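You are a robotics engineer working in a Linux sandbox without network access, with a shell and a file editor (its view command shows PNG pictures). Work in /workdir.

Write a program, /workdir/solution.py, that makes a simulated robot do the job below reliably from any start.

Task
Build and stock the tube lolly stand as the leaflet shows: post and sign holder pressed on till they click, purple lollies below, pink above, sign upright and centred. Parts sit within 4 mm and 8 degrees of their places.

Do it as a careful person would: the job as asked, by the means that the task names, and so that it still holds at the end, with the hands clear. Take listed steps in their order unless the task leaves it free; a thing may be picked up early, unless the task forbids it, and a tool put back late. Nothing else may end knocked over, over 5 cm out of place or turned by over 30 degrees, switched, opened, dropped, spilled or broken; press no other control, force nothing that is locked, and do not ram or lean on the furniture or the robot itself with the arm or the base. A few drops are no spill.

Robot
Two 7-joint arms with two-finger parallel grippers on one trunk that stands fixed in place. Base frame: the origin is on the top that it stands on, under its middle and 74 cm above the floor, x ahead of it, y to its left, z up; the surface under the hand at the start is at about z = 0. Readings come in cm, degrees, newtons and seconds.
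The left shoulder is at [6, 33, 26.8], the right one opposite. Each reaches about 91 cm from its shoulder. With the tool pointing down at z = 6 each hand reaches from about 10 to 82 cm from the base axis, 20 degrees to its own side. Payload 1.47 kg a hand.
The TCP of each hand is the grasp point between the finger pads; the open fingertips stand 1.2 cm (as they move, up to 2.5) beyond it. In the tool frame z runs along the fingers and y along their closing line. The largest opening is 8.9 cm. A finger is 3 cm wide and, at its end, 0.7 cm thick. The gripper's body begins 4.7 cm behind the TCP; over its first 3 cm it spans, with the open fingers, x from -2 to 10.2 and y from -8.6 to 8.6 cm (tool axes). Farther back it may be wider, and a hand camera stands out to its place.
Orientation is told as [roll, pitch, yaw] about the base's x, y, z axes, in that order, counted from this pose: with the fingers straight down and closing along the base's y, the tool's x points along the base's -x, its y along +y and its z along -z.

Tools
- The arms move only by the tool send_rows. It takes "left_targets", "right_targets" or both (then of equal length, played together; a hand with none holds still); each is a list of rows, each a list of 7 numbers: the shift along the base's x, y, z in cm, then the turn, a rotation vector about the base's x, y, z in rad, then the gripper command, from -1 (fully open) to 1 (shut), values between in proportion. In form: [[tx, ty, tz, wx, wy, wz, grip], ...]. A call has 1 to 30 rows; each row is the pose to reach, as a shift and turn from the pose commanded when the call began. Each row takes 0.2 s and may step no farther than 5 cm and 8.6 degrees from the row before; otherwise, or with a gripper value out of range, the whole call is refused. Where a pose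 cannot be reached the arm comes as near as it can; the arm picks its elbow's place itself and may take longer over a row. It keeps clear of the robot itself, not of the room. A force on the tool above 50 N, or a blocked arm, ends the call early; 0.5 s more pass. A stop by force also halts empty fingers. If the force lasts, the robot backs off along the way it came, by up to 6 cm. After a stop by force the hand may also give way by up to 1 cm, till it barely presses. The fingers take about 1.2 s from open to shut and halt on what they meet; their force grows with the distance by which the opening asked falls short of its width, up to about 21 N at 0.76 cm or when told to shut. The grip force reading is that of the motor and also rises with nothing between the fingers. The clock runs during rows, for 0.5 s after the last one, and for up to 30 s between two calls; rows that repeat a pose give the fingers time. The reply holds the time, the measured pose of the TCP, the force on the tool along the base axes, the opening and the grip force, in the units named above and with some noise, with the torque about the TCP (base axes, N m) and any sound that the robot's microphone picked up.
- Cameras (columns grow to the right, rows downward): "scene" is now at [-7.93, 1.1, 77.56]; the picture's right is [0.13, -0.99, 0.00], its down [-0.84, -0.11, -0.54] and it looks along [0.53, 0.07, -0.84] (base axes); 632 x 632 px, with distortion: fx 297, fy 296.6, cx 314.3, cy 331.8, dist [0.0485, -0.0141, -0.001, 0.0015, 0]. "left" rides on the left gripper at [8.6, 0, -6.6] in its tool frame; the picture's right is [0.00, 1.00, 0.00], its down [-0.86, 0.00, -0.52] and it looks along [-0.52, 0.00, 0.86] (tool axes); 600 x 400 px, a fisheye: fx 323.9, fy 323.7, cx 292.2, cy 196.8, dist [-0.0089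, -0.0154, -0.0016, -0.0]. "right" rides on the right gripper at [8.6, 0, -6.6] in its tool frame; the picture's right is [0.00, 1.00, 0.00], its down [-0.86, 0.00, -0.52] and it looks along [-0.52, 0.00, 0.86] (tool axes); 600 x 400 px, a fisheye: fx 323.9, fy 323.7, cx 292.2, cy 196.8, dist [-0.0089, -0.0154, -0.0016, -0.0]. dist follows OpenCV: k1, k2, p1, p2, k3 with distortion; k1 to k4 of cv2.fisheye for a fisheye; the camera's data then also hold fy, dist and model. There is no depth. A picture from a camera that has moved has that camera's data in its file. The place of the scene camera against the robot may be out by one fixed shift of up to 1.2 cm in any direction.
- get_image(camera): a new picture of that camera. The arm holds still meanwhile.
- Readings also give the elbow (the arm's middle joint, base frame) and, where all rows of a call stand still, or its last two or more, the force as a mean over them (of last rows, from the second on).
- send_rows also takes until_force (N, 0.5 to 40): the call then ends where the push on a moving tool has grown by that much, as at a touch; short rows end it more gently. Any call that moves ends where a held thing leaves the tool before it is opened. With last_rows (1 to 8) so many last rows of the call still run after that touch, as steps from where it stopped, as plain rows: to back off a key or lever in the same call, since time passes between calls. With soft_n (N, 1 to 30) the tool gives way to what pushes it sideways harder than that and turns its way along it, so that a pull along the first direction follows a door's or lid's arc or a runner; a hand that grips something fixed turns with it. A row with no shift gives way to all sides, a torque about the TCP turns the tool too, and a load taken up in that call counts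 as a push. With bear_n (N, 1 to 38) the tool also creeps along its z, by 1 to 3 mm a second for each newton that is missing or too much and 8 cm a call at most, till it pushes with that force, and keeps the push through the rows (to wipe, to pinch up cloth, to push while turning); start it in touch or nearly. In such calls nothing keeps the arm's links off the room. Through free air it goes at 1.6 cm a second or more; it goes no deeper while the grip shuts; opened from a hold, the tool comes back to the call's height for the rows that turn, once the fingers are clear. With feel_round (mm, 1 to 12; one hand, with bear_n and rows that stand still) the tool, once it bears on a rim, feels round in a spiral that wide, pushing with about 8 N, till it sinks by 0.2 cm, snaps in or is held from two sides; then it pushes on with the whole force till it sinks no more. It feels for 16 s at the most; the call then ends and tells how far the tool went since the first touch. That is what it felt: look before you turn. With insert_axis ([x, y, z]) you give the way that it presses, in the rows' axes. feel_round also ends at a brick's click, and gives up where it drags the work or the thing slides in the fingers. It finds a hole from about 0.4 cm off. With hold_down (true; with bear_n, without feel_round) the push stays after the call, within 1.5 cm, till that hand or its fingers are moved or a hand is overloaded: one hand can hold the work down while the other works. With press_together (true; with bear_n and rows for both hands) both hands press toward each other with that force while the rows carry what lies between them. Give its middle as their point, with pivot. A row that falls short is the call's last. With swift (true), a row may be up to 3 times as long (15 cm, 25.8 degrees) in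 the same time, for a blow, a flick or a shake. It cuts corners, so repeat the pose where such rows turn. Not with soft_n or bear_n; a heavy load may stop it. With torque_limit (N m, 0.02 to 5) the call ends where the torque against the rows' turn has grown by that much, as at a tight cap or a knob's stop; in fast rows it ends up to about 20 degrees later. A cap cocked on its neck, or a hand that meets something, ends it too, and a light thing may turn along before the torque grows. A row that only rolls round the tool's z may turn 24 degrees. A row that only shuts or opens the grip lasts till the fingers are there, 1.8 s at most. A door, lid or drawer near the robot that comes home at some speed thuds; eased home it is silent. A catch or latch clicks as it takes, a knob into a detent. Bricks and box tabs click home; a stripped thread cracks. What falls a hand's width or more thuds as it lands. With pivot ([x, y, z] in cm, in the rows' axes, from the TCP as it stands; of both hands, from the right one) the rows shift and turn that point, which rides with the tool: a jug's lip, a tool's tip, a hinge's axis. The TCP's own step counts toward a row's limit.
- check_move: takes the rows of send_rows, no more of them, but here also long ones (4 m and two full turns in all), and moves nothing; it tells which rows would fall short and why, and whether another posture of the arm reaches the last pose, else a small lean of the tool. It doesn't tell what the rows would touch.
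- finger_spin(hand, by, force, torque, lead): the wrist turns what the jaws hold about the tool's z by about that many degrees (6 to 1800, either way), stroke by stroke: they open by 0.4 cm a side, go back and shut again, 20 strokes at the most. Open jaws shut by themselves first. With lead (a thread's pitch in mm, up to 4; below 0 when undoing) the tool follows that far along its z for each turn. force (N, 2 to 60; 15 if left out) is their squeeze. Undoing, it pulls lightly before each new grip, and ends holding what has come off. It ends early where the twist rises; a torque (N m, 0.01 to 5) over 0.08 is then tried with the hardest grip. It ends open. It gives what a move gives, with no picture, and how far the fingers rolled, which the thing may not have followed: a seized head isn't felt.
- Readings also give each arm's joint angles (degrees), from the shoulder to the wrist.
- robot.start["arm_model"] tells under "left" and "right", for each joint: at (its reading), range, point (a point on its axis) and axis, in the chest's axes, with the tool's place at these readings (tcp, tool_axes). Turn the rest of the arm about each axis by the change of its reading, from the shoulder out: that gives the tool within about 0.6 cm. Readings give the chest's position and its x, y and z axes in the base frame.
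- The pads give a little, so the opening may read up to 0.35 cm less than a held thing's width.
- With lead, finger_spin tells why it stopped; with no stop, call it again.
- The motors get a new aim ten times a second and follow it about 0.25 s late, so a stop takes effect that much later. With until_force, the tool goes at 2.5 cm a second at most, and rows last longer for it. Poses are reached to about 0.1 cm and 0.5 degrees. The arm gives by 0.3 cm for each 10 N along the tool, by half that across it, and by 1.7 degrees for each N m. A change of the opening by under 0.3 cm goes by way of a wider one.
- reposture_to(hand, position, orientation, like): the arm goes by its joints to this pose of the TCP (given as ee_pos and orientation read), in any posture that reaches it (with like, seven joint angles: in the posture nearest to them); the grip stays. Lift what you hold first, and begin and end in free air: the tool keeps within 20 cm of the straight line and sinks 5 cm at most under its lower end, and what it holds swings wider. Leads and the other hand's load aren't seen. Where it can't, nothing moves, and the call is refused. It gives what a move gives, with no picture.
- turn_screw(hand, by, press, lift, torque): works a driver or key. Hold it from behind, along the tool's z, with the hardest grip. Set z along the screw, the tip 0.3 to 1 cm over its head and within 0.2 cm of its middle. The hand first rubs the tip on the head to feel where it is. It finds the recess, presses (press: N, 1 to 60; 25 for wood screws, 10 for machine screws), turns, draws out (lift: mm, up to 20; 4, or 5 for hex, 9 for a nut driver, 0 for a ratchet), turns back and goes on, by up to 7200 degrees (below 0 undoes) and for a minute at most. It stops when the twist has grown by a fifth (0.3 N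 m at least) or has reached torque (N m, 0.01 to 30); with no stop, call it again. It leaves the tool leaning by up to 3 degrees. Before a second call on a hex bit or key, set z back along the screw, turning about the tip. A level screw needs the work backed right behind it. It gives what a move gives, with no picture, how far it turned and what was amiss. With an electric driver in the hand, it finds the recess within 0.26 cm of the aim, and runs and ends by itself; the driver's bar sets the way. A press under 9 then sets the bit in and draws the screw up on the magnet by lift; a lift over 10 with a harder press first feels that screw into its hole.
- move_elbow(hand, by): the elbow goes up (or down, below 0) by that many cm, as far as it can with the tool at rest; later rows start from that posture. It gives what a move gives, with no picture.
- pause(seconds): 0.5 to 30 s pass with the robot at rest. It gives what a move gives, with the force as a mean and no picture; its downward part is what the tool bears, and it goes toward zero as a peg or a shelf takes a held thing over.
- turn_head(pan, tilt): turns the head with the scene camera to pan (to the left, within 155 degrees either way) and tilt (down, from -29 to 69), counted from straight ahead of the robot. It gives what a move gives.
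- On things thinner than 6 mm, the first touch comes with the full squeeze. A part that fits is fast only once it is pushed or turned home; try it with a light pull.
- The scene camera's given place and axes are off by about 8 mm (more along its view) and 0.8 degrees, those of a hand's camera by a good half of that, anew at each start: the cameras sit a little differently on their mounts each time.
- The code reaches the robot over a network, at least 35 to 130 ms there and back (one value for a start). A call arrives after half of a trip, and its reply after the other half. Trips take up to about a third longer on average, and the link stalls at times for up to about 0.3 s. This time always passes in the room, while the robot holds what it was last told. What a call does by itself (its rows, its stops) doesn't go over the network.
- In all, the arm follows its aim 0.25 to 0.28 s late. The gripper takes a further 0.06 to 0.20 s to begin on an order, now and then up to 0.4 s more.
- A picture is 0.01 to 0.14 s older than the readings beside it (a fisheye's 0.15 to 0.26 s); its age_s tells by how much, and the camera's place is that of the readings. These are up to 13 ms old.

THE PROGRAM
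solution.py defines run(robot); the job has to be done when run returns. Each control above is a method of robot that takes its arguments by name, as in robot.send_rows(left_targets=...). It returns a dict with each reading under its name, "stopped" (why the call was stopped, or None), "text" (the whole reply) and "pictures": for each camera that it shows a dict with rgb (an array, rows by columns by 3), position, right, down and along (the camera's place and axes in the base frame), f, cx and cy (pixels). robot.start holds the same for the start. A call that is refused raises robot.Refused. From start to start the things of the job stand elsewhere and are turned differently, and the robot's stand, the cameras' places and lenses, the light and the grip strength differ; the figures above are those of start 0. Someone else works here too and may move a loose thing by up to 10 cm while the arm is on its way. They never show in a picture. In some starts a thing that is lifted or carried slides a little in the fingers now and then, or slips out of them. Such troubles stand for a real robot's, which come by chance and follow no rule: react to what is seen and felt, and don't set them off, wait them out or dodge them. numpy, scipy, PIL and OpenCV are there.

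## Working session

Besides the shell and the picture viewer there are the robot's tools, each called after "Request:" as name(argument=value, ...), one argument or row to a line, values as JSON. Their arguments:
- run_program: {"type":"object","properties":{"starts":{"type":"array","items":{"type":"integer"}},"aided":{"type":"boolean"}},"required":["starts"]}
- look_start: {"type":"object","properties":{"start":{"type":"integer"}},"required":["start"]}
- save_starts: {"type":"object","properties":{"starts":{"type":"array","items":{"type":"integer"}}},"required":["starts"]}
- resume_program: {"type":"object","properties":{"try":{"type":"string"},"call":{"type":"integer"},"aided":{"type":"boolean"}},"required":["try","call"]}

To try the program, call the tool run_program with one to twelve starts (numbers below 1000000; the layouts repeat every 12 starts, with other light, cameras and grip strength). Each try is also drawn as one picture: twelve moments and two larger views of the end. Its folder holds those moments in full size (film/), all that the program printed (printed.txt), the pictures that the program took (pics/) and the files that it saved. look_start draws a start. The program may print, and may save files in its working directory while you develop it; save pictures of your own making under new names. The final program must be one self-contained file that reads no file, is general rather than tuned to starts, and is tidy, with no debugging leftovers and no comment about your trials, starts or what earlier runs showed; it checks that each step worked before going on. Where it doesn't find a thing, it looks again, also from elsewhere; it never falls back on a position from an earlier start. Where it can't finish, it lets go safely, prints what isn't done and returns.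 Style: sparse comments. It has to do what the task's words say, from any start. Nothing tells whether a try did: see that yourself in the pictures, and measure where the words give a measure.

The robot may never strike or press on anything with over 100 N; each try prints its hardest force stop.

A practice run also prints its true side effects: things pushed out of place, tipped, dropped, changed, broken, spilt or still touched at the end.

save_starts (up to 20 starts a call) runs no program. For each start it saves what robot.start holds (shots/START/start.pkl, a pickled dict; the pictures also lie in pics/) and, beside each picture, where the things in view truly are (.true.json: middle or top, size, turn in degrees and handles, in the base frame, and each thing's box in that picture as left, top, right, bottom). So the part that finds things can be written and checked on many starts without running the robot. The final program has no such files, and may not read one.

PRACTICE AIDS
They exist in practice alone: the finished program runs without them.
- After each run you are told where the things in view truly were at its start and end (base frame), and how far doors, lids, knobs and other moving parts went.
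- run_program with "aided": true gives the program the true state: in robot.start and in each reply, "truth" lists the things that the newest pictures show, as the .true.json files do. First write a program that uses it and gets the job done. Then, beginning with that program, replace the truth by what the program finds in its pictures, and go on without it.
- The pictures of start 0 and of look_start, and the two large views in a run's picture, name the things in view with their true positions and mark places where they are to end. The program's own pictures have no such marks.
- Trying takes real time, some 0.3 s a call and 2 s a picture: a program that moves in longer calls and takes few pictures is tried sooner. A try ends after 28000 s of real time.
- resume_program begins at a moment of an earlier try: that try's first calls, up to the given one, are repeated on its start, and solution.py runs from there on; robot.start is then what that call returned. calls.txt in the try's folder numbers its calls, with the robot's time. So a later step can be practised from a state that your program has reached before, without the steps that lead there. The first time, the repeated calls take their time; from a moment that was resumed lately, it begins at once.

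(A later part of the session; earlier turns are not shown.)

```bash
cd /workdir && cat src/g_job.py
```

```text
# ---------------------------------------------------------------- the job

# The leaflet's steps: the part, what it goes on, its places there, and how deep it enters.
STEPS = [("purple", "foot", [(*cup, 1.8) for cup in FOOT_CUPS], 1.4),
         ("post", "foot", [(0, 0, 2.0)], 1.8),
         ("tier", "foot", [(0, 0, 12.6)], 4.05),
         ("holder", "foot", [(0, 0, 15.06)], 1.6),
         ("pink", "tier", [(*cup, 0.4) for cup in TIER_CUPS], 1.4),
         ("sign", "foot", [(0, 0, 21.35)], 1.5)]
SNAP_ON = ("post", "holder")
HOME_DEPTH = {"post": 1.8, "sign": 1.4}

# Views that cover the table: the spot looked at, and the camera's yaw, pitch and distance.
OUTLOOKS = {
    "left": [((24, 38, 0), 180, 5, 46), ((14, 46, 0), -140, 8, 44), ((40, 42, 0), -90, 12, 46), ((46, 16, 5), 20, 0, 46),
             ((38, 8, 0), -90, 5, 48), ((14, 15, 0), -130, 5, 46), ((22, 8, 0), 180, 5, 46)],
    "right": [((22, -32, 0), 180, 5, 46), ((40, -38, 0), -90, 0, 46), ((46, -12, 5), -20, 0, 46), ((36, -8, 0), 90, 5, 48),
              ((14, -16, 0), 165, -8, 50), ((22, -4, 0), 180, 5, 46)]}


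class Seat:
    """A place for a part on another part, its base, or else on the table."""

    def __init__(self, table, kind, base, place, entry):
        self.table, self.kind, self.base, self.place, self.entry = table, kind, base, place, entry

    @property
    def pose(self):
        return self.table.one(self.base).pose @ self.place if self.base else self.place

    def holds(self, pose):
        return np.linalg.norm(apply(self.pose, 4 * UP) - apply(pose, 4 * UP)) < 0.33 and lean_of(pose) < 6


class Job:
    PATIENCE = 14  # failed tries at one part

    def __init__(self, robot):
        self.link, self.table, self.homes, self.missing = Link(robot), Table(), {}, {}
        self.calibrated, self.centred, self.misses = False, False, 0
        self.arms = [Arm(self.link, hand, self.table) for hand in HANDS]
        self.arms[0].other, self.arms[1].other = self.arms[::-1]
        self.seats = [Seat(self.table, kind, base, frame(place), entry) for kind, base, places, entry in STEPS for place in places]

    def empty_seats(self):
        return [s for s in self.seats if all(p.seat is not s for p in self.table.parts)]

    def work(self):
        """Look, build, and look again, after a setback as at the end."""
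        fewest = len(self.seats)
        for _ in range(24):
            try:
                self.take_stock(self.survey())
                if self.missing and self.misses < 3:
                    raise Setback(f"the {' and the '.join(self.missing)} could not be found")
                if self.centred and not self.empty_seats():
                    return
                while self.misses < self.PATIENCE and (seats := self.empty_seats()):
                    self.centred = False
                    if not self.fill([s for s in seats if s.kind == seats[0].kind]):
                        self.misses += 1
                    elif len(seats) <= fewest:
                        self.misses, fewest = 0, len(seats) - 1
                if not self.empty_seats():
                    self.centre_sign()
            except (Setback, ValueError, cv2.error) as why:  # a fit without usable edges is a setback too
                print(f"Setback: {why}.")
                self.misses += 1
            if self.misses >= self.PATIENCE:
                return

    # ------------------------------------------------------------ looking

    def survey(self):
        """Pictures by each empty hand: the whole table, the next seat and where things went astray. From other sides after a miss."""
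        swing, views = (0, 0, 30, -30, 55, -55)[self.misses % 6], []
        astray = [p for p in self.table.parts if p.lost] + sum(self.missing.values(), [])
        spots = [((*p.middle[:2], 3), side) for p in astray[:2] for side in (-45, 45)]
        spots += [(apply(s.pose, middle_of(s.kind)), 0) for s in self.empty_seats()[:1] if self.calibrated and self.table.all(s.base)]
        for arm in sorted(self.arms, key=lambda a: a.tool[2, 3]):
            arm.park()
        for arm in [a for a in self.arms if not a.held] or self.arms:
            for spot, yaw, pitch, distance in OUTLOOKS[arm.hand]:
                if any(arm.try_travel(viewpoint(spot, y, pitch, distance), 1.0) for y in (yaw + swing, yaw)):
                    views.append(arm.look())
                    views[-1].learn_table()
            inward = -90 if arm.hand == "left" else 90
            for spot, side in spots:
                wishes = [(abs(off) / 30 + abs(pitch + 25) / 20 + far / 10, inward + side + swing + off, pitch, 28 + far)
                          for off in range(-90, 91, 15) for pitch in (0, -15, -25) for far in (0, 6, 14)]
                if take_viewpoint(arm, np.array(spot), wishes, [p for p in self.table.parts if gap(p.pose, frame(spot))[0] < 8]):
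                    views.append(arm.look())
            arm.park()
        if not self.calibrated:
            self.table.bounds[:2] = [table_edge(views, side) or bound for side, bound in zip((-1, 1), self.table.bounds)]
        return views

    def searches(self, views):
        """One on the table, and one on the tier once that is up."""
        tiers = [tier.pose[:3, 3] for tier in self.table.all("tier") if tier.seat]
        return [Search(views, (-10, self.table.bounds[0]), (70, self.table.bounds[1])),
                *(Search(views, at[:2] - 11, at[:2] + 11, at[2] + 0.4) for at in tiers)]

    def take_stock(self, views):
        """Confirm each part in its seat or where it was, and search for the rest."""
        table = self.table
        if not self.calibrated:
            self.calibrate_roughly(views)
        searches = self.searches(views)
        for kind, count in STOCK.items():
            old = [p for p in table.all(kind) if all(p is not arm.held for arm in self.arms)]
            table.parts = [p for p in table.parts if p not in old]
            for part in self.confirmed(searches[0], kind, old):
                if len(table.all(kind)) < count and all(differ(kind, part.pose, p.pose, 1.5, 180) for p in table.all(kind)):
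                    table.parts.append(part)
            places = searches if kind in GRIPS else searches[:1]
            while len(table.all(kind)) < count and (fits := [fit for s in places if (fit := s.find(kind, table.solids()))]):
                table.parts.append(Part(kind, max(fits, key=lambda f: f.merit).pose))
            gone = [p for p in old if all(differ(kind, p.pose, q.pose, 1.5, 180) for q in table.all(kind))]
            gone += self.missing.pop(kind, [])
            if len(table.all(kind)) < count:
                self.missing[kind] = gone
            if kind == "foot" and old and table.all(kind):
                table.move(old[0], table.one(kind).pose)
            if kind in ("sign", "block"):
                self.note_homes()
        if not self.calibrated:
            self.calibrate_closely(views)

    def note_homes(self):
        """A loose post or sign that stands in its block or rest can be put back there. Elsewhere the post stands lower or higher."""
        table = self.table
        for part in [p for p in table.parts if p.kind in HOME_DEPTH and not p.seat and lean_of(p.pose) < 1 and p.pose[2, 3] < 1]:
            if part.kind == "sign":
                table.parts = [p for p in table.parts if p.kind != "rest"] + [Part("rest", shifted(part.pose, -0.6 * UP))]
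            elif table.all("block"):
                part.pose = shifted(part.pose, (floor_under(np.r_[part.pose[:2, 3], 1.7], table.solids([part])) - part.pose[2, 3]) * UP)
            if 0.5 < part.pose[2, 3] < 1:
                self.homes[part.kind] = Seat(table, part.kind, None, part.pose, HOME_DEPTH[part.kind])

    def confirmed(self, search, kind, old):
        """The parts of a kind that the views show in seats, or where they last were."""
        others, waiting = self.table.solids(), {s.kind for s in self.empty_seats() if s.kind != kind}
        for index, seat in enumerate(self.seats):
            was = next((p for p in old if p.seat is seat), None)
            due = all(earlier.kind not in waiting for earlier in self.seats[:index])
            if seat.kind == kind and self.table.all(seat.base) and (was or due):
                pose = was.pose if was else seat.pose
                views = search.views_of(kind, pose)
                fit = views and fit_seated(views, kind, pose, others)
                if was and (kind in (*SNAP_ON, "tier") or not fit or fit.count < 25):
                    yield was
                elif was and fit.support > 0.15 and (kind == "sign" or seat.holds(news(fit, views, was, others))):
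                    yield was
                elif fit and fit.support > 0.3:
                    yield Part(kind, fit.pose, seat if kind not in SNAP_ON and seat.holds(fit.pose) else None)
        for part in old:
            if not part.seat and not part.lost:
                views = search.views_of(kind, part.pose)
                fit = views and refit(views, kind, part.pose, others)
                if fit and fit.support > 0.3:
                    yield Part(kind, news(fit, views, part, others))
                elif not fit or fit.count < 25:
                    yield part

    def calibrate_roughly(self, views):
        """The round plates of the foot and the tier tell how the cameras sit on their mounts."""
        search, plates = self.searches(views)[0], []
        for kind in ("foot", "tier"):
            share = search.share("teal", [s for plate in plates for s in plate.solids()])
            plates += [Part(kind + " plate", pose) for _, pose in search.guesses(kind, share, rests(kind, False), 1)]
        if len(plates) < 2:
            raise Setback("the foot and the tier were not both seen")
        calibrate(views, plates, (14, 8, 4))
        self.table.parts = [p for p in self.table.parts if p.kind != "unseen"]

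    def calibrate_closely(self, views):
        foot, views = self.table.one("foot"), list(views)
        for arm in self.arms:
            for yaw in (0, 90, 180, 270):
                wishes = [(abs(swing) / 30 + abs(pitch - 5) / 20 + far / 5, yaw + swing, pitch, 22 + far)
                          for swing in (-30, -15, 0, 15, 30) for pitch in (-10, 5, 20) for far in (0, 5)]
                if take_viewpoint(arm, foot.pose[:3, 3] + 2 * UP, wishes, [foot]):
                    views.append(arm.look())
            arm.park()
        plates = [foot, *self.table.all("tier")]
        calibrate(views, plates, (6, 3, 2), self.table.solids(plates))
        self.calibrated = True

    def sight_stand(self, views):
        """Refit the foot and the tier on it. A stand that is not where it was is a setback."""
        astray = []
        for base in self.table.all("foot") + [tier for tier in self.table.all("tier") if tier.seat]:
            others = self.table.solids([base])
            fit = fit_part(views, base.kind, base.pose, (0.25, 0.25, 0, 0, 0, 2), (8, 4, 2), others)
            if fit.support > 0.25:
                self.table.move(base, news(fit, views, base, others))
            astray.append(fit.support <= 0.25 and fit.count > 25)
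        if all(astray):
            raise Setback("the stand is not where it was")

    def sight_hold(self, arm, views):
        """Refit how a part sits in the fingers, where it may have slid or swung. False if it does not show there."""
        part, others = arm.held, self.table.solids([arm.held])
        pads, kind, doubt = arm.tool @ frame((0, 0, fingertip(arm.width) - 1.2)), part.kind, (0.2, 0.03, 0.3, 0.3, 4, 0.3)
        if kind in LOLLIES and lean_of(part.pose) < 30:
            pads, kind, doubt = frame(pads[:3, 3], part.pose[:3, :3]), "held " + kind, (0.08, 0.03, 0.3, 0.3, 1.2, 0.3)

        def fit_from(slide, swing, aside=0):
            pose = pads @ frame((aside, 0, 0), turn("y", swing)) @ inverse(pads) @ part.pose @ frame((0, 0, -slide))
            fit = fit_part(views, kind, pose, doubt, (8, 4, 2), others, pads)
            fit.merit = fit.support - 0.07 * bool(slide or swing or aside)
            return fit

        fits = [fit_from(*start) for start in ((0, 0), (0.5, 0), (1.1, 0), (0, -7), (0, 7))]
        if max(f.merit for f in fits) < 0.32:
            fits += [fit_from(*start) for start in itertools.product((-0.7, 0, 0.8, 1.7), (-15, 0, 15), (-1.6, -0.8, 0, 0.8, 1.6))]
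        fit = max(fits, key=lambda f: f.merit)
        if fit.merit > 0.2:
            part.pose, arm.hold = fit.pose, inverse(arm.tool) @ fit.pose
        return fit.merit > 0.2 or fits[0].count < 25

    def call_witness(self, arm, seat):
        """The other hand comes to watch from the side, if it can, and best with the base as the background."""
        spot = seat.pose[:3, 3] + (seat.entry + 0.7) * UP
        facing = np.degrees(np.arctan2(arm.tool[1, 1], arm.tool[0, 1]))
        inward = unit(seat.pose[:2, :2] @ -seat.place[:2, 3]) * (seat.kind in LOLLIES)
        wishes = [(abs(wrap(yaw - facing, 180)) / 30 + abs(pitch + 15) / 30 + far / 10 - inward @ turn("z", yaw)[:2, 0],
                   yaw, pitch, 22 + far) for yaw in range(0, 360, 15) for pitch in (0, -15, -25) for far in (0, 6, 12)]
        return take_viewpoint(arm.other, spot, wishes, [arm.held])

    # ------------------------------------------------------------ handling

    def fill(self, seats):
        """Bring one part to one of these seats. False if it only came a step nearer."""
        kind = seats[0].kind
        for arm in self.arms:
            arm.leeway = 0.25 if self.misses < 3 else 0.02
        arm = min((a for a in self.arms if a.held), key=lambda a: a.held.kind != kind, default=None)
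        if not arm:
            loose = [p for p in self.table.all(kind) if not p.seat]
            if kind in SNAP_ON and any(self.press_on(part, seats[0]) for part in loose):
                return True
            grasp = self.plan(loose, seats)
            if not grasp and any(self.shove(part) for part in loose):
                return False
            grasp = grasp or self.lift_obstacle(loose) and self.plan(loose, seats)
            if not grasp:
                raise Setback(f"no way was found to grasp the {kind} part" if loose else f"no {kind} part was found")
            if not self.pick(grasp):
                return False
            arm = grasp.arm
        if arm.held.kind == kind and self.place(arm, seats):
            return True
        if not self.place(arm, self.spare_seats(arm.held)):
            raise Setback(f"the {arm.held.kind} part could not be put down")
        return False

    def plan(self, parts, seats):
        """The best grasp that gets one of the parts into a seat, or else to where it can be taken anew."""
        arms, best = [a for a in self.arms if not a.held], None
        for direct in (True, False):
            for part in parts:
                if goals := [s.pose for s in (seats if direct else self.spare_seats(part))]:
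                    best = plan_grasp(arms, part, goals, self.nearby(part.kind), best.total if best else np.inf) or best
< truncated lines 268-273 >
..."
        if part.kind not in LYING_GRIPS or lean_of(part.pose) < 60 or not (plan := plan_shove(self.arms, part)):
            return False
        _, arm, start, shift = plan
        arm.other.make_way(start)
        arm.shunned.append(start)
        arm.open_to(0)
        if arm.travel(backed(start, 7)):
            arm.reach(backed(start, 4), within=0.2)
            if not arm.glide(start, 0.5, until_force=3):
                arm.glide(shifted(start, shift), 0.5, until_force=4)
                part.pose = shifted(part.pose, unit(shift) * max(gap(arm.tool, start)[0] - 0.6, 0))
                arm.glide(shifted(arm.tool, -0.5 * unit(shift)))
            arm.reach(backed(arm.tool, 7), 1.5, 0.5)
        return True

    def lift_obstacle(self, parts):
        """One hand lifts a neighbour that leaves the other no room to grasp."""
        topmost = "pink" if any(tier.seat for tier in self.table.all("tier")) else "purple"
        free = [p for p in self.table.parts if p.kind in GRIPS and not p.lost and (not p.seat or p.kind == topmost)]
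        pairs = [(np.linalg.norm(part.middle - other.middle), part, other) for part in parts for other in free if other is not part]
        for _, part, obstacle in sorted(pairs, key=lambda p: p[0])[:4]:
            obstacle.lost = True
            freed = [plan_grasp([arm.other], part, [part.pose]) for arm in self.arms]
            obstacle.lost = False
            lifts = [(lift.total + grasp.total, lift) for arm, grasp in zip(self.arms, freed)
                     if grasp and (lift := plan_grasp([arm], obstacle, [obstacle.pose]))]
            if lifts:
                lift = min(lifts, key=lambda option: option[0])[1]
                lifted = self.pick(lift)
                lift.arm.park()
                return lifted
        return False

    def nearby(self, kind):
        """What comes between the fingers as a part goes on."""
        return self.table.all("post") if kind == "tier" else []

    def spare_seats(self, part):
        """Where a part can be put down to be taken anew: where it came from, or standing or lying in the clear."""
        kind, others = part.kind, self.table.solids([part, *(a.held for a in self.arms)])
        seats, outline = [self.homes[kind]] if kind in self.homes else [], outline_points(kind)
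        attitudes = [] if kind in HOME_DEPTH else [turn("z", yaw) for yaw in ((0,) if kind in LOLLIES else (0, 90))]
        if kind in LYING_GRIPS and lean_of(part.pose) > 30:
            level = turn("y", 90) @ axes_along(part.pose[:3, 2], -UP).T @ part.pose[:3, :3]
            attitudes += [turn("z", yaw) @ level for yaw in range(0, 360, 60)]
        spots = np.mgrid[20:48:2, -40:44:2, 1:2].reshape(3, -1).T.astype(float)
        merit = np.minimum(distance_to(others, spots), 10) - np.linalg.norm(spots - (32, 0, 1), axis=1) / 15
        for _ in range(6):
            spot = spots[merit.argmax()]
            merit[np.linalg.norm(spots - spot, axis=1) < 10] = -np.inf
            for rotation in attitudes:
                points = outline @ rotation.T
                pose = frame((*(spot - points.mean(0))[:2], -points[:, 2].min()), rotation)
                if distance_to(others, apply(pose, outline)).min() > 2:
                    seats.append(Seat(self.table, kind, None, pose, 0.0))
        goals = [s.pose for s in self.empty_seats() if s.kind == kind and self.table.all(s.base)]
        return [s for s in seats if goals and any(better_grasps(self.arms, Part(kind, s.pose), goals, self.nearby(kind), 7))] or seats

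    def pick(self, grasp):
        """False if the grasp has to be planned anew, as there is no way to it or a closer look tells against it."""
        arm, part = grasp.arm, grasp.part
        aim = grasp.source @ grasp.pose
        arm.other.make_way(aim)
        arm.shunned.append(aim)  # till it has worked
        arm.open_to(grasp.opening)
        views = []
        for side in (-1, 1) if part.kind in ("sign", *SNAP_ON) or lean_of(part.pose) > 1 else ():
            if any(arm.try_travel(aim @ frame((0, side * y, -z)), 1.0, room=1.0) for y, z in ((6, 9), (6, 14), (3, 9))):
                views.append(arm.look())
        if not arm.travel(backed(aim, 7)):
            return False
        views.append(arm.look())
        others = self.table.solids([part])
        if part.kind == "post":
            fit = best_spin(views, part.kind, grasp.source, others)
        else:
            near, far = (refit(views, part.kind, grasp.source, others, 0.5, reaches) for reaches in ((5, 3, 2), (16, 8, 4, 2)))
            fit = far if far.support > 1.1 * near.support else near
        if fit.support < 0.25 or fit.each[-1] < 0.2 and part.kind != "sign":
            part.lost = True
            raise Setback(f"the {part.kind} part is not where it was")
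        part.pose, aim = fit.pose, fit.pose @ grasp.pose
        if np.isinf(pose_costs(arm, [aim], grasp.width, grasp.opening, [part])[0]) and differ(part.kind, fit.pose, grasp.source, 0.3, 4):
            arm.shunned.pop()
            return False
        short = arm.shortfall(aim)
        if short > (0.8 if part.kind in LOLLIES and lean_of(part.pose) < 30 else 0.3):
            return False
        aim = backed(aim, 1.2 * short)
        try:
            self.seize(grasp, aim)
        except Setback:
            arm.open_to(grasp.opening)
            arm.glide(backed(aim, 7))
            raise
        arm.shunned.pop()
        return True

    @staticmethod
    def seize(grasp, aim):
        arm, part = grasp.arm, grasp.part
        arm.reach(backed(aim, 4), within=0.2)
        if not arm.glide(aim, 0.5, until_force=4):
            arm.reach(aim, 0.5, 0.2, until_force=4)
        elif gap(arm.tool, aim)[0] < 0.5:
            arm.glide(backed(arm.tool, 0.15))
        else:
            raise Setback(f"the fingers met something on their way to the {part.kind} part")
        arm.shut()
        if abs(arm.width - grasp.width) > 0.4 or arm.width < 0.05:
            raise Setback(f"the fingers shut to {arm.width:.1f} cm on the {part.kind} part")
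        planned, seen = inverse(grasp.pose), inverse(arm.tool) @ part.pose
        arm.take(part, shifted(planned, (seen - planned)[:3, 3] * (1, 0, 1)))
        if arm.glide(shifted(arm.tool, 3.5 * UP), 0.5, until_force=10):
            raise Setback(f"the {part.kind} part did not come free")

    def place(self, arm, seats):
        """Put the held part into the seat that suits the hold best. False if none suits or it does not go in."""
        part, snaps = arm.held, self.link.snaps

        def aim(height):
            return shifted(seat.pose @ likeness @ inverse(arm.hold), height * UP)

        near = self.nearby(part.kind)
        for _ in range(4):
            choices = [(*best_turn(arm, part.kind, [s.pose], inverse(arm.hold), arm.width, arm.width + 0.8, near), s) for s in seats]
            cost, pose, seat = min(choices, key=lambda c: c[0], default=(np.inf, None, None))
            if np.isinf(cost):
                return False
            likeness = inverse(seat.pose) @ pose
            headroom = arm.tool_gap(aim(seat.entry + 2.0), arm.hand_balls(), near)[0] > 0.2
            arm.shunned.append(aim(0))  # till the way there has proved free
            if arm.travel(aim(seat.entry + (2.0 if headroom else 0.7))):
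                arm.shunned.pop()
                break
        else:
            return False
        watchers = [arm] + [arm.other] * (not arm.other.held and self.call_witness(arm, seat))
        for _ in range(5):
            self.line_up(arm, seat, watchers, aim)
            if self.push_home(arm, seat, watchers):
                break
            arm.glide(shifted(arm.tool, (seat.pose[2, 3] + seat.entry + 1.0 - part.pose[2, 3]) * UP), 0.5)
        else:
            return False
        arm.open_to(arm.width + (0.6 if part.kind == "tier" else 0.9))
        part.pose, part.seat = seat.pose @ likeness, seat if seat in self.seats else None
        arm.reach(backed(arm.tool, 6), 1.5, 0.5)
        if part.seat and part.kind in SNAP_ON:
            if self.link.snaps == snaps:
                part.seat = None
                if not self.press_on(part, seat):
                    raise Setback(f"the {part.kind} did not click")
        elif part.seat:
            views, others = [a.look() for a in watchers], self.table.solids([part])
            fit = fit_seated(views, part.kind, part.pose, others)
            pose = news(fit, views, part, others)
            if fit.support < 0.2 and fit.count > 25 or part.kind in LOLLIES and not seat.holds(pose):
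                part.seat = None
                raise Setback(f"the {part.kind} part does not show in its place")
            if part.kind == "tier":
                part.pose = pose
        return True

    def centre_sign(self):
        """The sign is loose in its slot: measure it from all sides, and pinch it upright and to the middle if it is off."""
        sign, holder = self.table.one("sign"), self.table.one("holder")
        sign.pose = sign.seat.pose
        middle, facing = apply(sign.pose, 4.5 * UP), yaw_of(sign.pose) + 90
        for _ in range(3):
            views = []
            for arm in sorted(self.arms, key=lambda a: gap(a.tool, sign.pose)[0]):
                for side in (-40, 40):
                    wishes = [(abs(swing) / 15 + abs(pitch + 15) / 30 + far / 10, facing + back + side + swing, pitch, 24 + far)
                              for back in (0, 180) for swing in (-15, 0, 15) for pitch in (0, -15, -25) for far in (0, 6)]
                    if take_viewpoint(arm, middle, wishes, [sign]):
                        views.append(arm.look())
                arm.park()
            fit = views and fit_part(views, "sign", sign.pose, (0.3, 0.15, 0.1, 3, 1, 2), (8, 4, 2), self.table.solids([sign]))
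            if not fit or fit.support < 0.25:
                raise Setback("the sign could not be measured")
            slot = fit_part(views, "holder", holder.pose, (0.15, 0.15, 0.1, 0, 0, 0), (4, 2), self.table.solids([holder])).pose
            off = apply(inverse(shifted(sign.pose, (slot - holder.pose)[:3, 3])) @ fit.pose, 4.5 * UP)[:2]
            if np.linalg.norm(off * (1, 0.8)) < 0.16 or not (grasp := plan_grasp(self.arms, sign, [sign.pose])):
                break
            arm, grip = grasp.arm, grasp.source @ grasp.pose
            arm.open_to(grasp.opening)
            if not arm.travel(backed(grip, 7)):
                break
            arm.reach(shifted(grip, off[0] * sign.pose[:3, 0]), 0.5, 0.1, until_force=4)
            arm.shut()
            arm.reach(grip, 0.1, 0.1, until_force=4)
            arm.open_to(grasp.opening)
            arm.reach(backed(grip, 6), 1.5, 0.5)
        self.centred = True

    def line_up(self, arm, seat, watchers, aim):
        """Bring the held part just above its seat, till a look no longer changes the aim much."""
        for _ in range(3):
            place, hold = aim(0) @ arm.hold, arm.hold
            views = [a.look() for a in watchers]
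            if seat.base:
                self.sight_stand(views)
            self.sight_hold(arm, views)
            goal = aim(seat.entry + 0.5)
            for _ in range(3):
                miss = (goal @ arm.hold - arm.held.pose)[:3, 3]
                if np.linalg.norm(miss * (1, 1, 0.5)) > 0.13 or gap(arm.tool, goal)[1] > 1:
                    if stopped := arm.glide(goal, 0.6, **({"until_force": 4} if miss[2] < -0.5 else {})):
                        raise Setback(f"the {arm.held.kind} part met something: {stopped}")
            if gap(place, aim(0) @ arm.hold)[0] < 0.35 and gap(hold, arm.hold)[0] < 0.35:
                return

    def push_home(self, arm, seat, watchers):
        """Feel for the opening and, once the part has entered, press it home."""
        part, snaps = arm.held, self.link.snaps
        snap_on = part.kind in SNAP_ON and seat in self.seats

        def height():
            return part.pose[2, 3] - seat.pose[2, 3]

        def sink(rows):
            before = height()
            arm.bear(4, rows)
            if 0.15 < height() < before - 0.1:
                sink(8)

        if not seat.entry:
            arm.bear(2, 12)
            return height() < 0.8
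        sink(5 + int(6 * seat.entry))
        if height() > (seat.entry - 0.5 if snap_on else 0.45):
            arm.bear(8 if snap_on else 4, 3, feel_round=5)
            sink(8)
        if not snap_on:
            return height() < 0.6
        for force in (15, 22):
            if height() < seat.entry - 0.1 and (self.link.snaps == snaps or force == 15):
                arm.bear(force, 10)
        if self.link.snaps > snaps:
            return True
        seen = height() < 0.8 and self.sight_hold(arm, [a.look() for a in watchers])
        return seen and height() < 0.8 and np.linalg.norm((part.pose - seat.pose)[:2, 3]) < 0.4

    def press_on(self, part, seat):
        """Press with shut fingers on a part that stands loose in its seat. It is home if it clicks or is that low already."""
        off = (part.pose - seat.pose)[:3, 3]
        if np.linalg.norm(off[:2]) > 0.5 or abs(off[2]) > seat.entry or lean_of(part.pose) > 8:
            return False
        top = outline_points(part.kind)[:, 2].max() + fingertip(0)
        over, places = frame((top + 1.5) * UP, tool_axes(0)), [part.pose, part.pose @ upright(0, 0, 0, 90)]
        options = [(*best_turn(a, part.kind, places, over, 0, 2, [part]), a) for a in self.arms if not a.held]
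        cost, pose, arm = min(options, key=lambda option: option[0])
        arm.open_to(2)
        if np.isinf(cost) or not arm.travel(shifted(pose @ over, 3 * UP)):
            return False
        snaps = self.link.snaps
        arm.shut()
        arm.glide(shifted(pose @ over, -2.5 * UP), 0.5, until_force=4)
        if abs(arm.tool[2, 3] - top - seat.pose[2, 3] - seat.entry / 2) < seat.entry / 2 + 0.4:
            arm.bear(25, 12)
            if self.link.snaps > snaps or abs(arm.tool[2, 3] - top - seat.pose[2, 3]) < 0.3:
                part.pose, part.seat = seat.pose, seat
        arm.reach(shifted(pose @ over, 3 * UP), within=0.5)
        return bool(part.seat)

    def finish(self):
        """Leave nothing in the fingers and the hands clear, and tell what is not done."""
        for arm in self.arms:
            try:
                if arm.held and not self.place(arm, self.spare_seats(arm.held)):
                    arm.glide(shifted(arm.tool, -arm.tool[2, 3] * UP), 0.5, until_force=3)
                    arm.open_to(arm.width + 1.0)
                arm.park()
            except Setback as why:
                print(f"Could not clear the {arm.hand} hand, as {why}.")
        left = [seat.kind for seat in self.empty_seats()] + ["centring the sign"] * (not self.centred)
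        print("Not done: " + ", ".join(left) if left else "The stand is built and stocked.")


def run(robot):
    job = Job(robot)
    job.work()
    job.finish()
```

```bash
cd /workdir && cat src/b_parts.py src/f_plan.py && sed -n 262,276p src/g_job.py
```

```text
# ---------------------------------------------------------------- the things

LOLLIES = ("purple", "pink")
FIXTURES = ("leaflet", "tray", "block")
STOCK = {"leaflet": 1, "foot": 1, "tier": 1, "post": 1, "sign": 1, "tray": 2, "block": 1, "purple": 4, "pink": 4, "holder": 1}
FOOT_CUPS = [6.6 * turn("z", a)[:2, 0] for a in (0, 90, 180, 270)]
TIER_CUPS = [4.1 * turn("z", a)[:2, 0] for a in (45, 135, 225, 315)]


def cups(places, bottom, top):
    return [s for x, y in places
            for s in (cylinder(1.41, bottom, top, "teal", x, y), cylinder(1.2, top, top + 0.004, "hole", x, y))]


def lolly(colour, wrapper=None):
    return [cylinder(1.07, 5.25, 8.0, colour, bevel=0.07), cylinder(1.07, 0.0, 5.25, wrapper)]


SHAPES = {
    "foot": [cylinder(8.5, 0, 1.8, "teal"), box(2.64, 2.23, 1.8, 3.8, "teal"), box(1.68, 1.18, 3.8, 3.804, "hole")]
    + cups(FOOT_CUPS, 1.8, 3.2),
    "tier": [cylinder(5.66, 0, 0.4, "teal"), box(2.46, 2.05, 0.4, 2.4, "teal"), box(1.34, 0.88, 2.4, 2.404, "hole")]
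    + cups(TIER_CUPS, 0.4, 1.8),
    "post": [box(1.6, 1.1, 0, 1.8, "teal"), cylinder(1.2, 1.8, 2.7, "teal"), cylinder(1.03, 2.7, 10.3, "teal"),
             cylinder(1.3, 10.3, 10.6, "teal"), box(1.25, 0.83, 10.6, 14.65, "teal")],
    "holder": [box(2.0, 1.6, 0, 1.97, "cream"), cylinder(0.6, 1.97, 5.8, "cream"), box(4.0, 1.18, 5.8, 7.8, "cream")],
    "sign": [box(11, 0.004, *span, "teal", y=y) for span in ((4.02, 9), (0, 2.0)) for y in (-0.15, 0.15)] + [box(11, 0.296, 0, 9)],
    "purple": lolly("purple"),
    "pink": lolly("pink"),
    "leaflet": [Solid(frame((7.0, 0, 13.3), turn("y", 27.8)), (0.15, 21, 15), False, "paper")],
    "tray": [box(13.75, 13.75, 0, 0.4, "wood")]
    + [box(13.75, 0.4, 0.4, 2.2, "wood", y=6.68).moved(upright(0, 0, 0, yaw)) for yaw in (0, 90, 180, 270)],
    "block": [box(13, 6, 0, 0.8, "wood"), box(3.7, 3.3, 0.8, 2.6, "wood", x=-3.5), box(1.2, 0.8, 0.8, 2.3, "wood", x=3.5)],
    "rest": [box(8, 5, 0, 0.6, "wood"), box(8, 2.0, 0.6, 2.0, "wood")],
    "unseen": [box(200, 200, 0, 17), box(60, 200, 0, 27, x=76)],
}
SHAPES |= {kind + " plate": SHAPES[kind][:1] for kind in ("foot", "tier")} | {"held " + kind: lolly(kind, "any") for kind in LOLLIES}


@functools.cache
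def outline_points(kind):
    points = np.vstack([s.edges(np.array([40.0, 3, 5]), 1.5)[0] for s in SHAPES[kind] if s.paint != "hole"])
    return points[np.unique(np.round(points / 0.8), axis=0, return_index=True)[1]]


class Part:
    def __init__(self, kind, pose, seat=None):
        self.kind, self.pose, self.seat, self.lost = kind, pose, seat, False

    @property
    def middle(self):
        return apply(self.pose, outline_points(self.kind).mean(0))

    def solids(self):
        return [s.moved(self.pose) for s in SHAPES[self.kind] if s.paint != "hole"]


TRUNK = [cylinder(4.8, 0, 5.5), cylinder(3.6, 5.5, 9), box(17.5, 5.4, 8.6, 11, x=-1.9),
         rod((-1, 0, 10), (-13, 0, 70), 2.0), box(14, 16, 66, 86, x=-10)]


def finger_solids(tool, width):
    tip, half = fingertip(width), width / 2
    return [s.moved(tool) for side in (-1, 1) for s in (
        box(3.1, 0.7, tip - 4.3, tip, y=side * (half + 0.35)),
        box(2.0, 0.6, tip - 4.3, tip - 1.0, y=side * (half + 1.0)),
        box(2.8, 2.0, tip - 5.6, tip - 3.7, y=side * (half + 1.0)),
        box(2.8, 5.0, -6.5, tip - 4.9, y=side * (half + 2.5)))]


# ---------------------------------------------------------------- choosing grasps

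# Height of the gripped spot, how far the fingertips go past it, the width there, and how the jaws stand to the part.
ACROSS, SIDEWAYS, ENDWISE = np.eye(3), turn("z", 90), turn("x", 90)
GRIPS = {
    "post": [(12.2, 1.3, 0.83, ACROSS), (7.6, 1.0, 2.06, ACROSS), (7.6, 1.0, 2.06, SIDEWAYS)],
    "tier": [(1.9, 0.8, 2.05, ACROSS)],
    "holder": [(6.9, 1.3, 1.4, ACROSS), (6.9, 1.3, 4.0, SIDEWAYS)],
    "sign": [(7.6, 1.4, 0.3, ACROSS)],
} | dict.fromkeys(LOLLIES, [(6.6, 1.3, 2.12, ACROSS)])
LYING_GRIPS = {
    "post": [(12.6, 1.3, 1.25, SIDEWAYS), *((z, 1.0, 2.06, turn("z", yaw)) for z in (8.3, 5.0) for yaw in range(0, 180, 30))],
    "holder": [(3.9, 0.6, 1.3, SIDEWAYS), (3.9, 0.6, 1.3, ACROSS), (0.9, 0.6, 2.05, SIDEWAYS), (0.9, 0.6, 1.6, ACROSS)],
} | dict.fromkeys(LOLLIES, [(4.0, 1.3, 2.12, ACROSS), (1.2, 1.3, 2.12, ACROSS), (4.0, 0.9, 8.0, ENDWISE)])


class Grasp:
    """A way for one arm to take a part: the tool's pose in the part's frame, and the openings."""

    def __init__(self, arm, kind, grip, pitch, depth, cost, aside=0.0, slack=1.6):
        height, _, self.width, jaws = grip
        axes = jaws @ tool_axes(0, pitch)
        self.arm, self.kind, self.cost = arm, kind, cost
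        self.pose = frame(height * UP + axes[:, 2] * (depth - fingertip(self.width)) + aside * jaws[:, 0], axes)
        self.opening = min(self.width + (0.6 if kind == "tier" else slack), Arm.WIDEST)

    def is_flush(self):
        """Whether the pads shut on the gripped spot, and not on something wider beside it."""
        pads = np.mgrid[-1.6:1.6:17j, -1:1:2j, -4:0.1:22j].reshape(3, -1).T * (1, self.width / 2 + 0.1, 1) + fingertip(self.width) * UP
        return distance_to(SHAPES[self.kind], apply(self.pose, pads)).min() > 0


def grasps_of(arm, part):
    """A lying part is gripped aslant so that it can be stood up, or else from above."""
    kind = part.kind
    lying = kind in LYING_GRIPS and lean_of(part.pose) > 30
    for rank, grip in enumerate(GRIPS[kind] + (LYING_GRIPS[kind] if lying else [])):
        if not lying:
            for pitch in (0, -15, 15, -30, 30, -45, 45, -60, 60):
                for less, aside in [(0, 0), (0.6, 0)] + [(0.3, 0.8), (0, 4.1)][:bool(pitch) * (1 + (kind == "sign"))]:
                    cost = abs(pitch) / 15 + 0.2 * (pitch > 0) + 3 * rank + 2 * less + 2.4 * bool(aside)
                    yield Grasp(arm, kind, grip, pitch, grip[1] - less, cost, aside * np.sign(pitch), 0.9 if less == 0.3 else 1.6)
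        elif grip[3] is ENDWISE:
            yield from (Grasp(arm, kind, grip, 0, grip[1], 12 + abs(aside), aside) for aside in (0, -1.0, 1.0))
        else:
            for pitch in (-45, 45, -30, 30, -60, 60, -90, 90, -120, 120):
                for bite, slack in ((1.3, 1.6), (0.85, 1.6), (0.55, 1.6), (0.55, 0.7)):
                    depth = (bite - 1.5 * abs(np.cos(np.radians(pitch)))) / abs(np.sin(np.radians(pitch)))
                    cost = abs(abs(pitch) - 45) / 30 + min(rank, 2) + 3 * (1.3 - bite) + 3 * (1.6 - slack)
                    yield Grasp(arm, kind, grip, pitch, depth, cost, 0, slack)


def likenesses(kind):
    """Turns that leave a part as it is."""
    return [upright(0, 0, 0, yaw) for yaw in range(0, 360, 15 if kind in LOLLIES else 180)]


def pose_costs(arm, poses, width, opening, near, gone=()):
    """What speaks against each tool pose: little room on the way in and out, joints near their limits, or a failure there.

    The parts in `near` may come between the fingers; those in `gone` will have left their places."""
    balls, but = gripper_balls(opening), (*near, *gone)
    costs = np.full(len(poses), np.inf)
    gaps = np.array([8.0 * (p[2, 2] < -0.2 and (apply(p, balls[:, :3])[:, 2] - 1.25 * balls[:, 3]).min() > -0.05) for p in poses])
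    own = [s for part in near for s in part.solids()]
    for by, jaws in ((0, balls), (0, gripper_balls(width)), (2, balls), (5, balls)):
        alive = np.nonzero(gaps > arm.leeway)[0]
        if len(alive):
            gaps[alive] = np.minimum(gaps[alive], arm.tool_gap([backed(poses[i], by) for i in alive], jaws, but, -8))
    alive = [i for i in np.nonzero(gaps > arm.leeway)[0]
             if least_gap(own, apply(poses[i], balls[:, :3])[None], balls[:, 3] + 0.3 * (balls[:, 3] > 0.9))[0] > 0.05]
    if len(alive):
        ways = [[poses[i], backed(poses[i], 7), shifted(poses[i], 7 * UP)] for i in alive]
        q, fine = arm.chain.solve(ways)
        room = arm.link_gap(q, balls, arm.other.aside()).reshape(-1, 3).min(1)
        q, fine = q.reshape(-1, 3, 7), fine.reshape(-1, 3).all(1)
        fine &= (room > 0.1) & (np.ptp(q, axis=1).max(1) < 45)
        slack = np.minimum(q - arm.chain.limits[:, 0], arm.chain.limits[:, 1] - q).min((1, 2))
        roll, wrist = np.abs(q[..., 6]).max(1), np.abs(q[..., 5]).min(1)
        strain = ramp(-slack, -15, -5) + 2 * ramp(roll, 140, 170) + roll / 400 + 2 * ramp(-wrist, -30, -8)
        strain += 3 * ramp(np.abs(q[:, 0, 0]), 100, 140)
        strain += [6 * sum(np.less(gap(poses[i], failed), (8, 25)).all() for failed in arm.shunned) for i in alive]
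        crowding = 4 * ramp(-gaps[alive], -1.5, -0.25) + ramp(-gaps[alive], -4, -1.5) + 2 * ramp(-room, -4, -0.5) + 4 * ramp(-room, -1, 0)
        stretch = np.linalg.norm([poses[i][:2, 3] - arm.chain.shoulder[:2] for i in alive], axis=1)
        across = -np.sign(arm.chain.shoulder[1]) * np.array([poses[i][1, 3] for i in alive])
        costs[alive] = np.where(fine, strain + crowding + 2 * ramp(stretch, 45, 75) + 3 * ramp(across, 3, 33), np.inf)
    return costs


def best_turn(arm, kind, places, in_part, width, opening, near, gone=()):
    """The cheapest of the tool poses that hold a part at one of `places`: its cost, and the part's pose."""
    turned = [place @ same for place in places for same in likenesses(kind)]
    costs = pose_costs(arm, [t @ in_part for t in turned], width, opening, near, gone)
    return costs.min(), turned[costs.argmin()]


def better_grasps(arms, part, goals, support=(), least=np.inf):
    """Ever cheaper grasps, from below `least`, that suit both where a part is and where it has to go."""
    for grasp in sorted((g for arm in arms for g in grasps_of(arm, part) if g.is_flush()), key=lambda g: g.cost):
        if grasp.cost >= least:
            break
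        cost, source = best_turn(grasp.arm, part.kind, [part.pose], grasp.pose, grasp.width, grasp.opening, [part])
        if grasp.cost + cost < least:
            cost += best_turn(grasp.arm, part.kind, goals, grasp.pose, grasp.width, grasp.width + 0.8, support, [part])[0]
            if grasp.cost + cost < least:
                least = grasp.cost + cost
                grasp.part, grasp.source, grasp.total = part, source, least
                yield grasp


def plan_grasp(*wishes):
    return min(better_grasps(*wishes), key=lambda grasp: grasp.total, default=None)


def plan_shove(arms, part):
    """A push along a lying part with shut fingers, to where it can be grasped: cost, arm, first tool pose and shift."""
    here, table, tips = part.pose, arms[0].table, gripper_balls(0)[:, :3][gripper_balls(0)[:, 3] < 0.5]
    points, others = apply(here, outline_points(part.kind)), table.solids([part]) + table.walls()
    axis, options = unit(here[:3, 2] * (1, 1, 0)), []
    for way in (axis, -axis):
        lane = frame(points.mean(0) + way * ((points - points.mean(0)) @ way).min(), np.c_[way, np.cross(UP, way), UP])
        starts = []
        for yaw, pitch, roll in itertools.product(range(0, 360, 30), range(-60, 61, 20), (-25, 0, 25)):
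            axes = tool_axes(yaw, pitch) @ turn("x", roll)
            x, y, z = (tips @ axes.T).T
            starts += [lane @ frame((-1.0 - x.max(), aside - y.mean(), -0.2 - z.min()), axes) for aside in (-0.8, 0, 0.8)]
        leans = np.array([180 - lean_of(start) for start in starts])
        costs = [leans / 15 + pose_costs(arm, starts, 0, 0, [part]) for arm in arms]
        for length in (3, 6, 9, 12, 16):
            if min(distance_to(others, points + way * t).min() for t in np.linspace(0, length, 9)) < -0.3:
                break
            part.pose = shifted(here, way * length)
            free = any(better_grasps(arms, part, [part.pose]))
            part.pose = here
            for arm, cost in zip(arms, costs):
                alive = np.nonzero(np.isfinite(cost))[0]
                cost[alive] += pose_costs(arm, [shifted(starts[i], way * (length + 0.6)) for i in alive], 0, 0, [], [part]) / 3
                if free and np.isfinite(cost.min()):
                    options.append((cost.min() - min(length, 9), arm, starts[cost.argmin()], way * (length + 0.6)))
    return min(options, key=lambda option: option[0], default=None)


def take_viewpoint(arm, target, wishes, but=()):
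    """Go to the best of the wishes (cost, yaw, pitch, distance) that is free and has a clear sight of the target, if any."""
    wishes = np.array(wishes, float)
    poses = np.array([viewpoint(target, *w[1:]) for w in wishes])
    balls = arm.hand_balls()
    q, fine = arm.chain.solve(poses)
    room = np.minimum(arm.tool_gap(poses, balls), arm.link_gap(q, balls))
    eyes = poses[:, :3, :3] @ CAMERA_AT + poses[:, :3, 3]
    sight = target + unit(eyes - target)[:, None] * np.linspace(3.0, wishes[:, 3] - 6, 12).T[..., None]
    centres, radii = arm.other.body()
    clear = (cdist(sight.reshape(-1, 3), centres) - radii).min(1).reshape(len(q), -1).min(1)
    clear = np.minimum(clear, least_gap(arm.table.solids(but) + arm.table.columns + TRUNK, sight, np.zeros(12)))
    costs = wishes[:, 0] + 4 * ramp(-clear, -1.2, 0) + 2 * ramp(-room, -4, -2) + np.abs(q - arm.joints).max(1) / 250
    costs += 2 * ramp(-np.abs(q[:, 5]), -25, -8)
    fine &= (room > 2) & (np.abs(q[:, 0]) < 100)
    return any(arm.try_travel(pose, 1.0) for pose in [poses[i] for i in np.argsort(costs) if fine[i]][:3])
        """The best grasp that gets one of the parts into a seat, or else to where it can be taken anew."""
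        arms, best = [a for a in self.arms if not a.held], None
        for direct in (True, False):
            for part in parts:
                if goals := [s.pose for s in (seats if direct else self.spare_seats(part))]:
                    best = plan_grasp(arms, part, goals, self.nearby(part.kind), best.total if best else np.inf) or best
            if best:
                break
        return best

    def shove(self, part):
        """Push a lying part out of a tight place. False if there is no way to."""
        if part.kind not in LYING_GRIPS or lean_of(part.pose) < 60 or not (plan := plan_shove(self.arms, part)):
            return False
        _, arm, start, shift = plan
```

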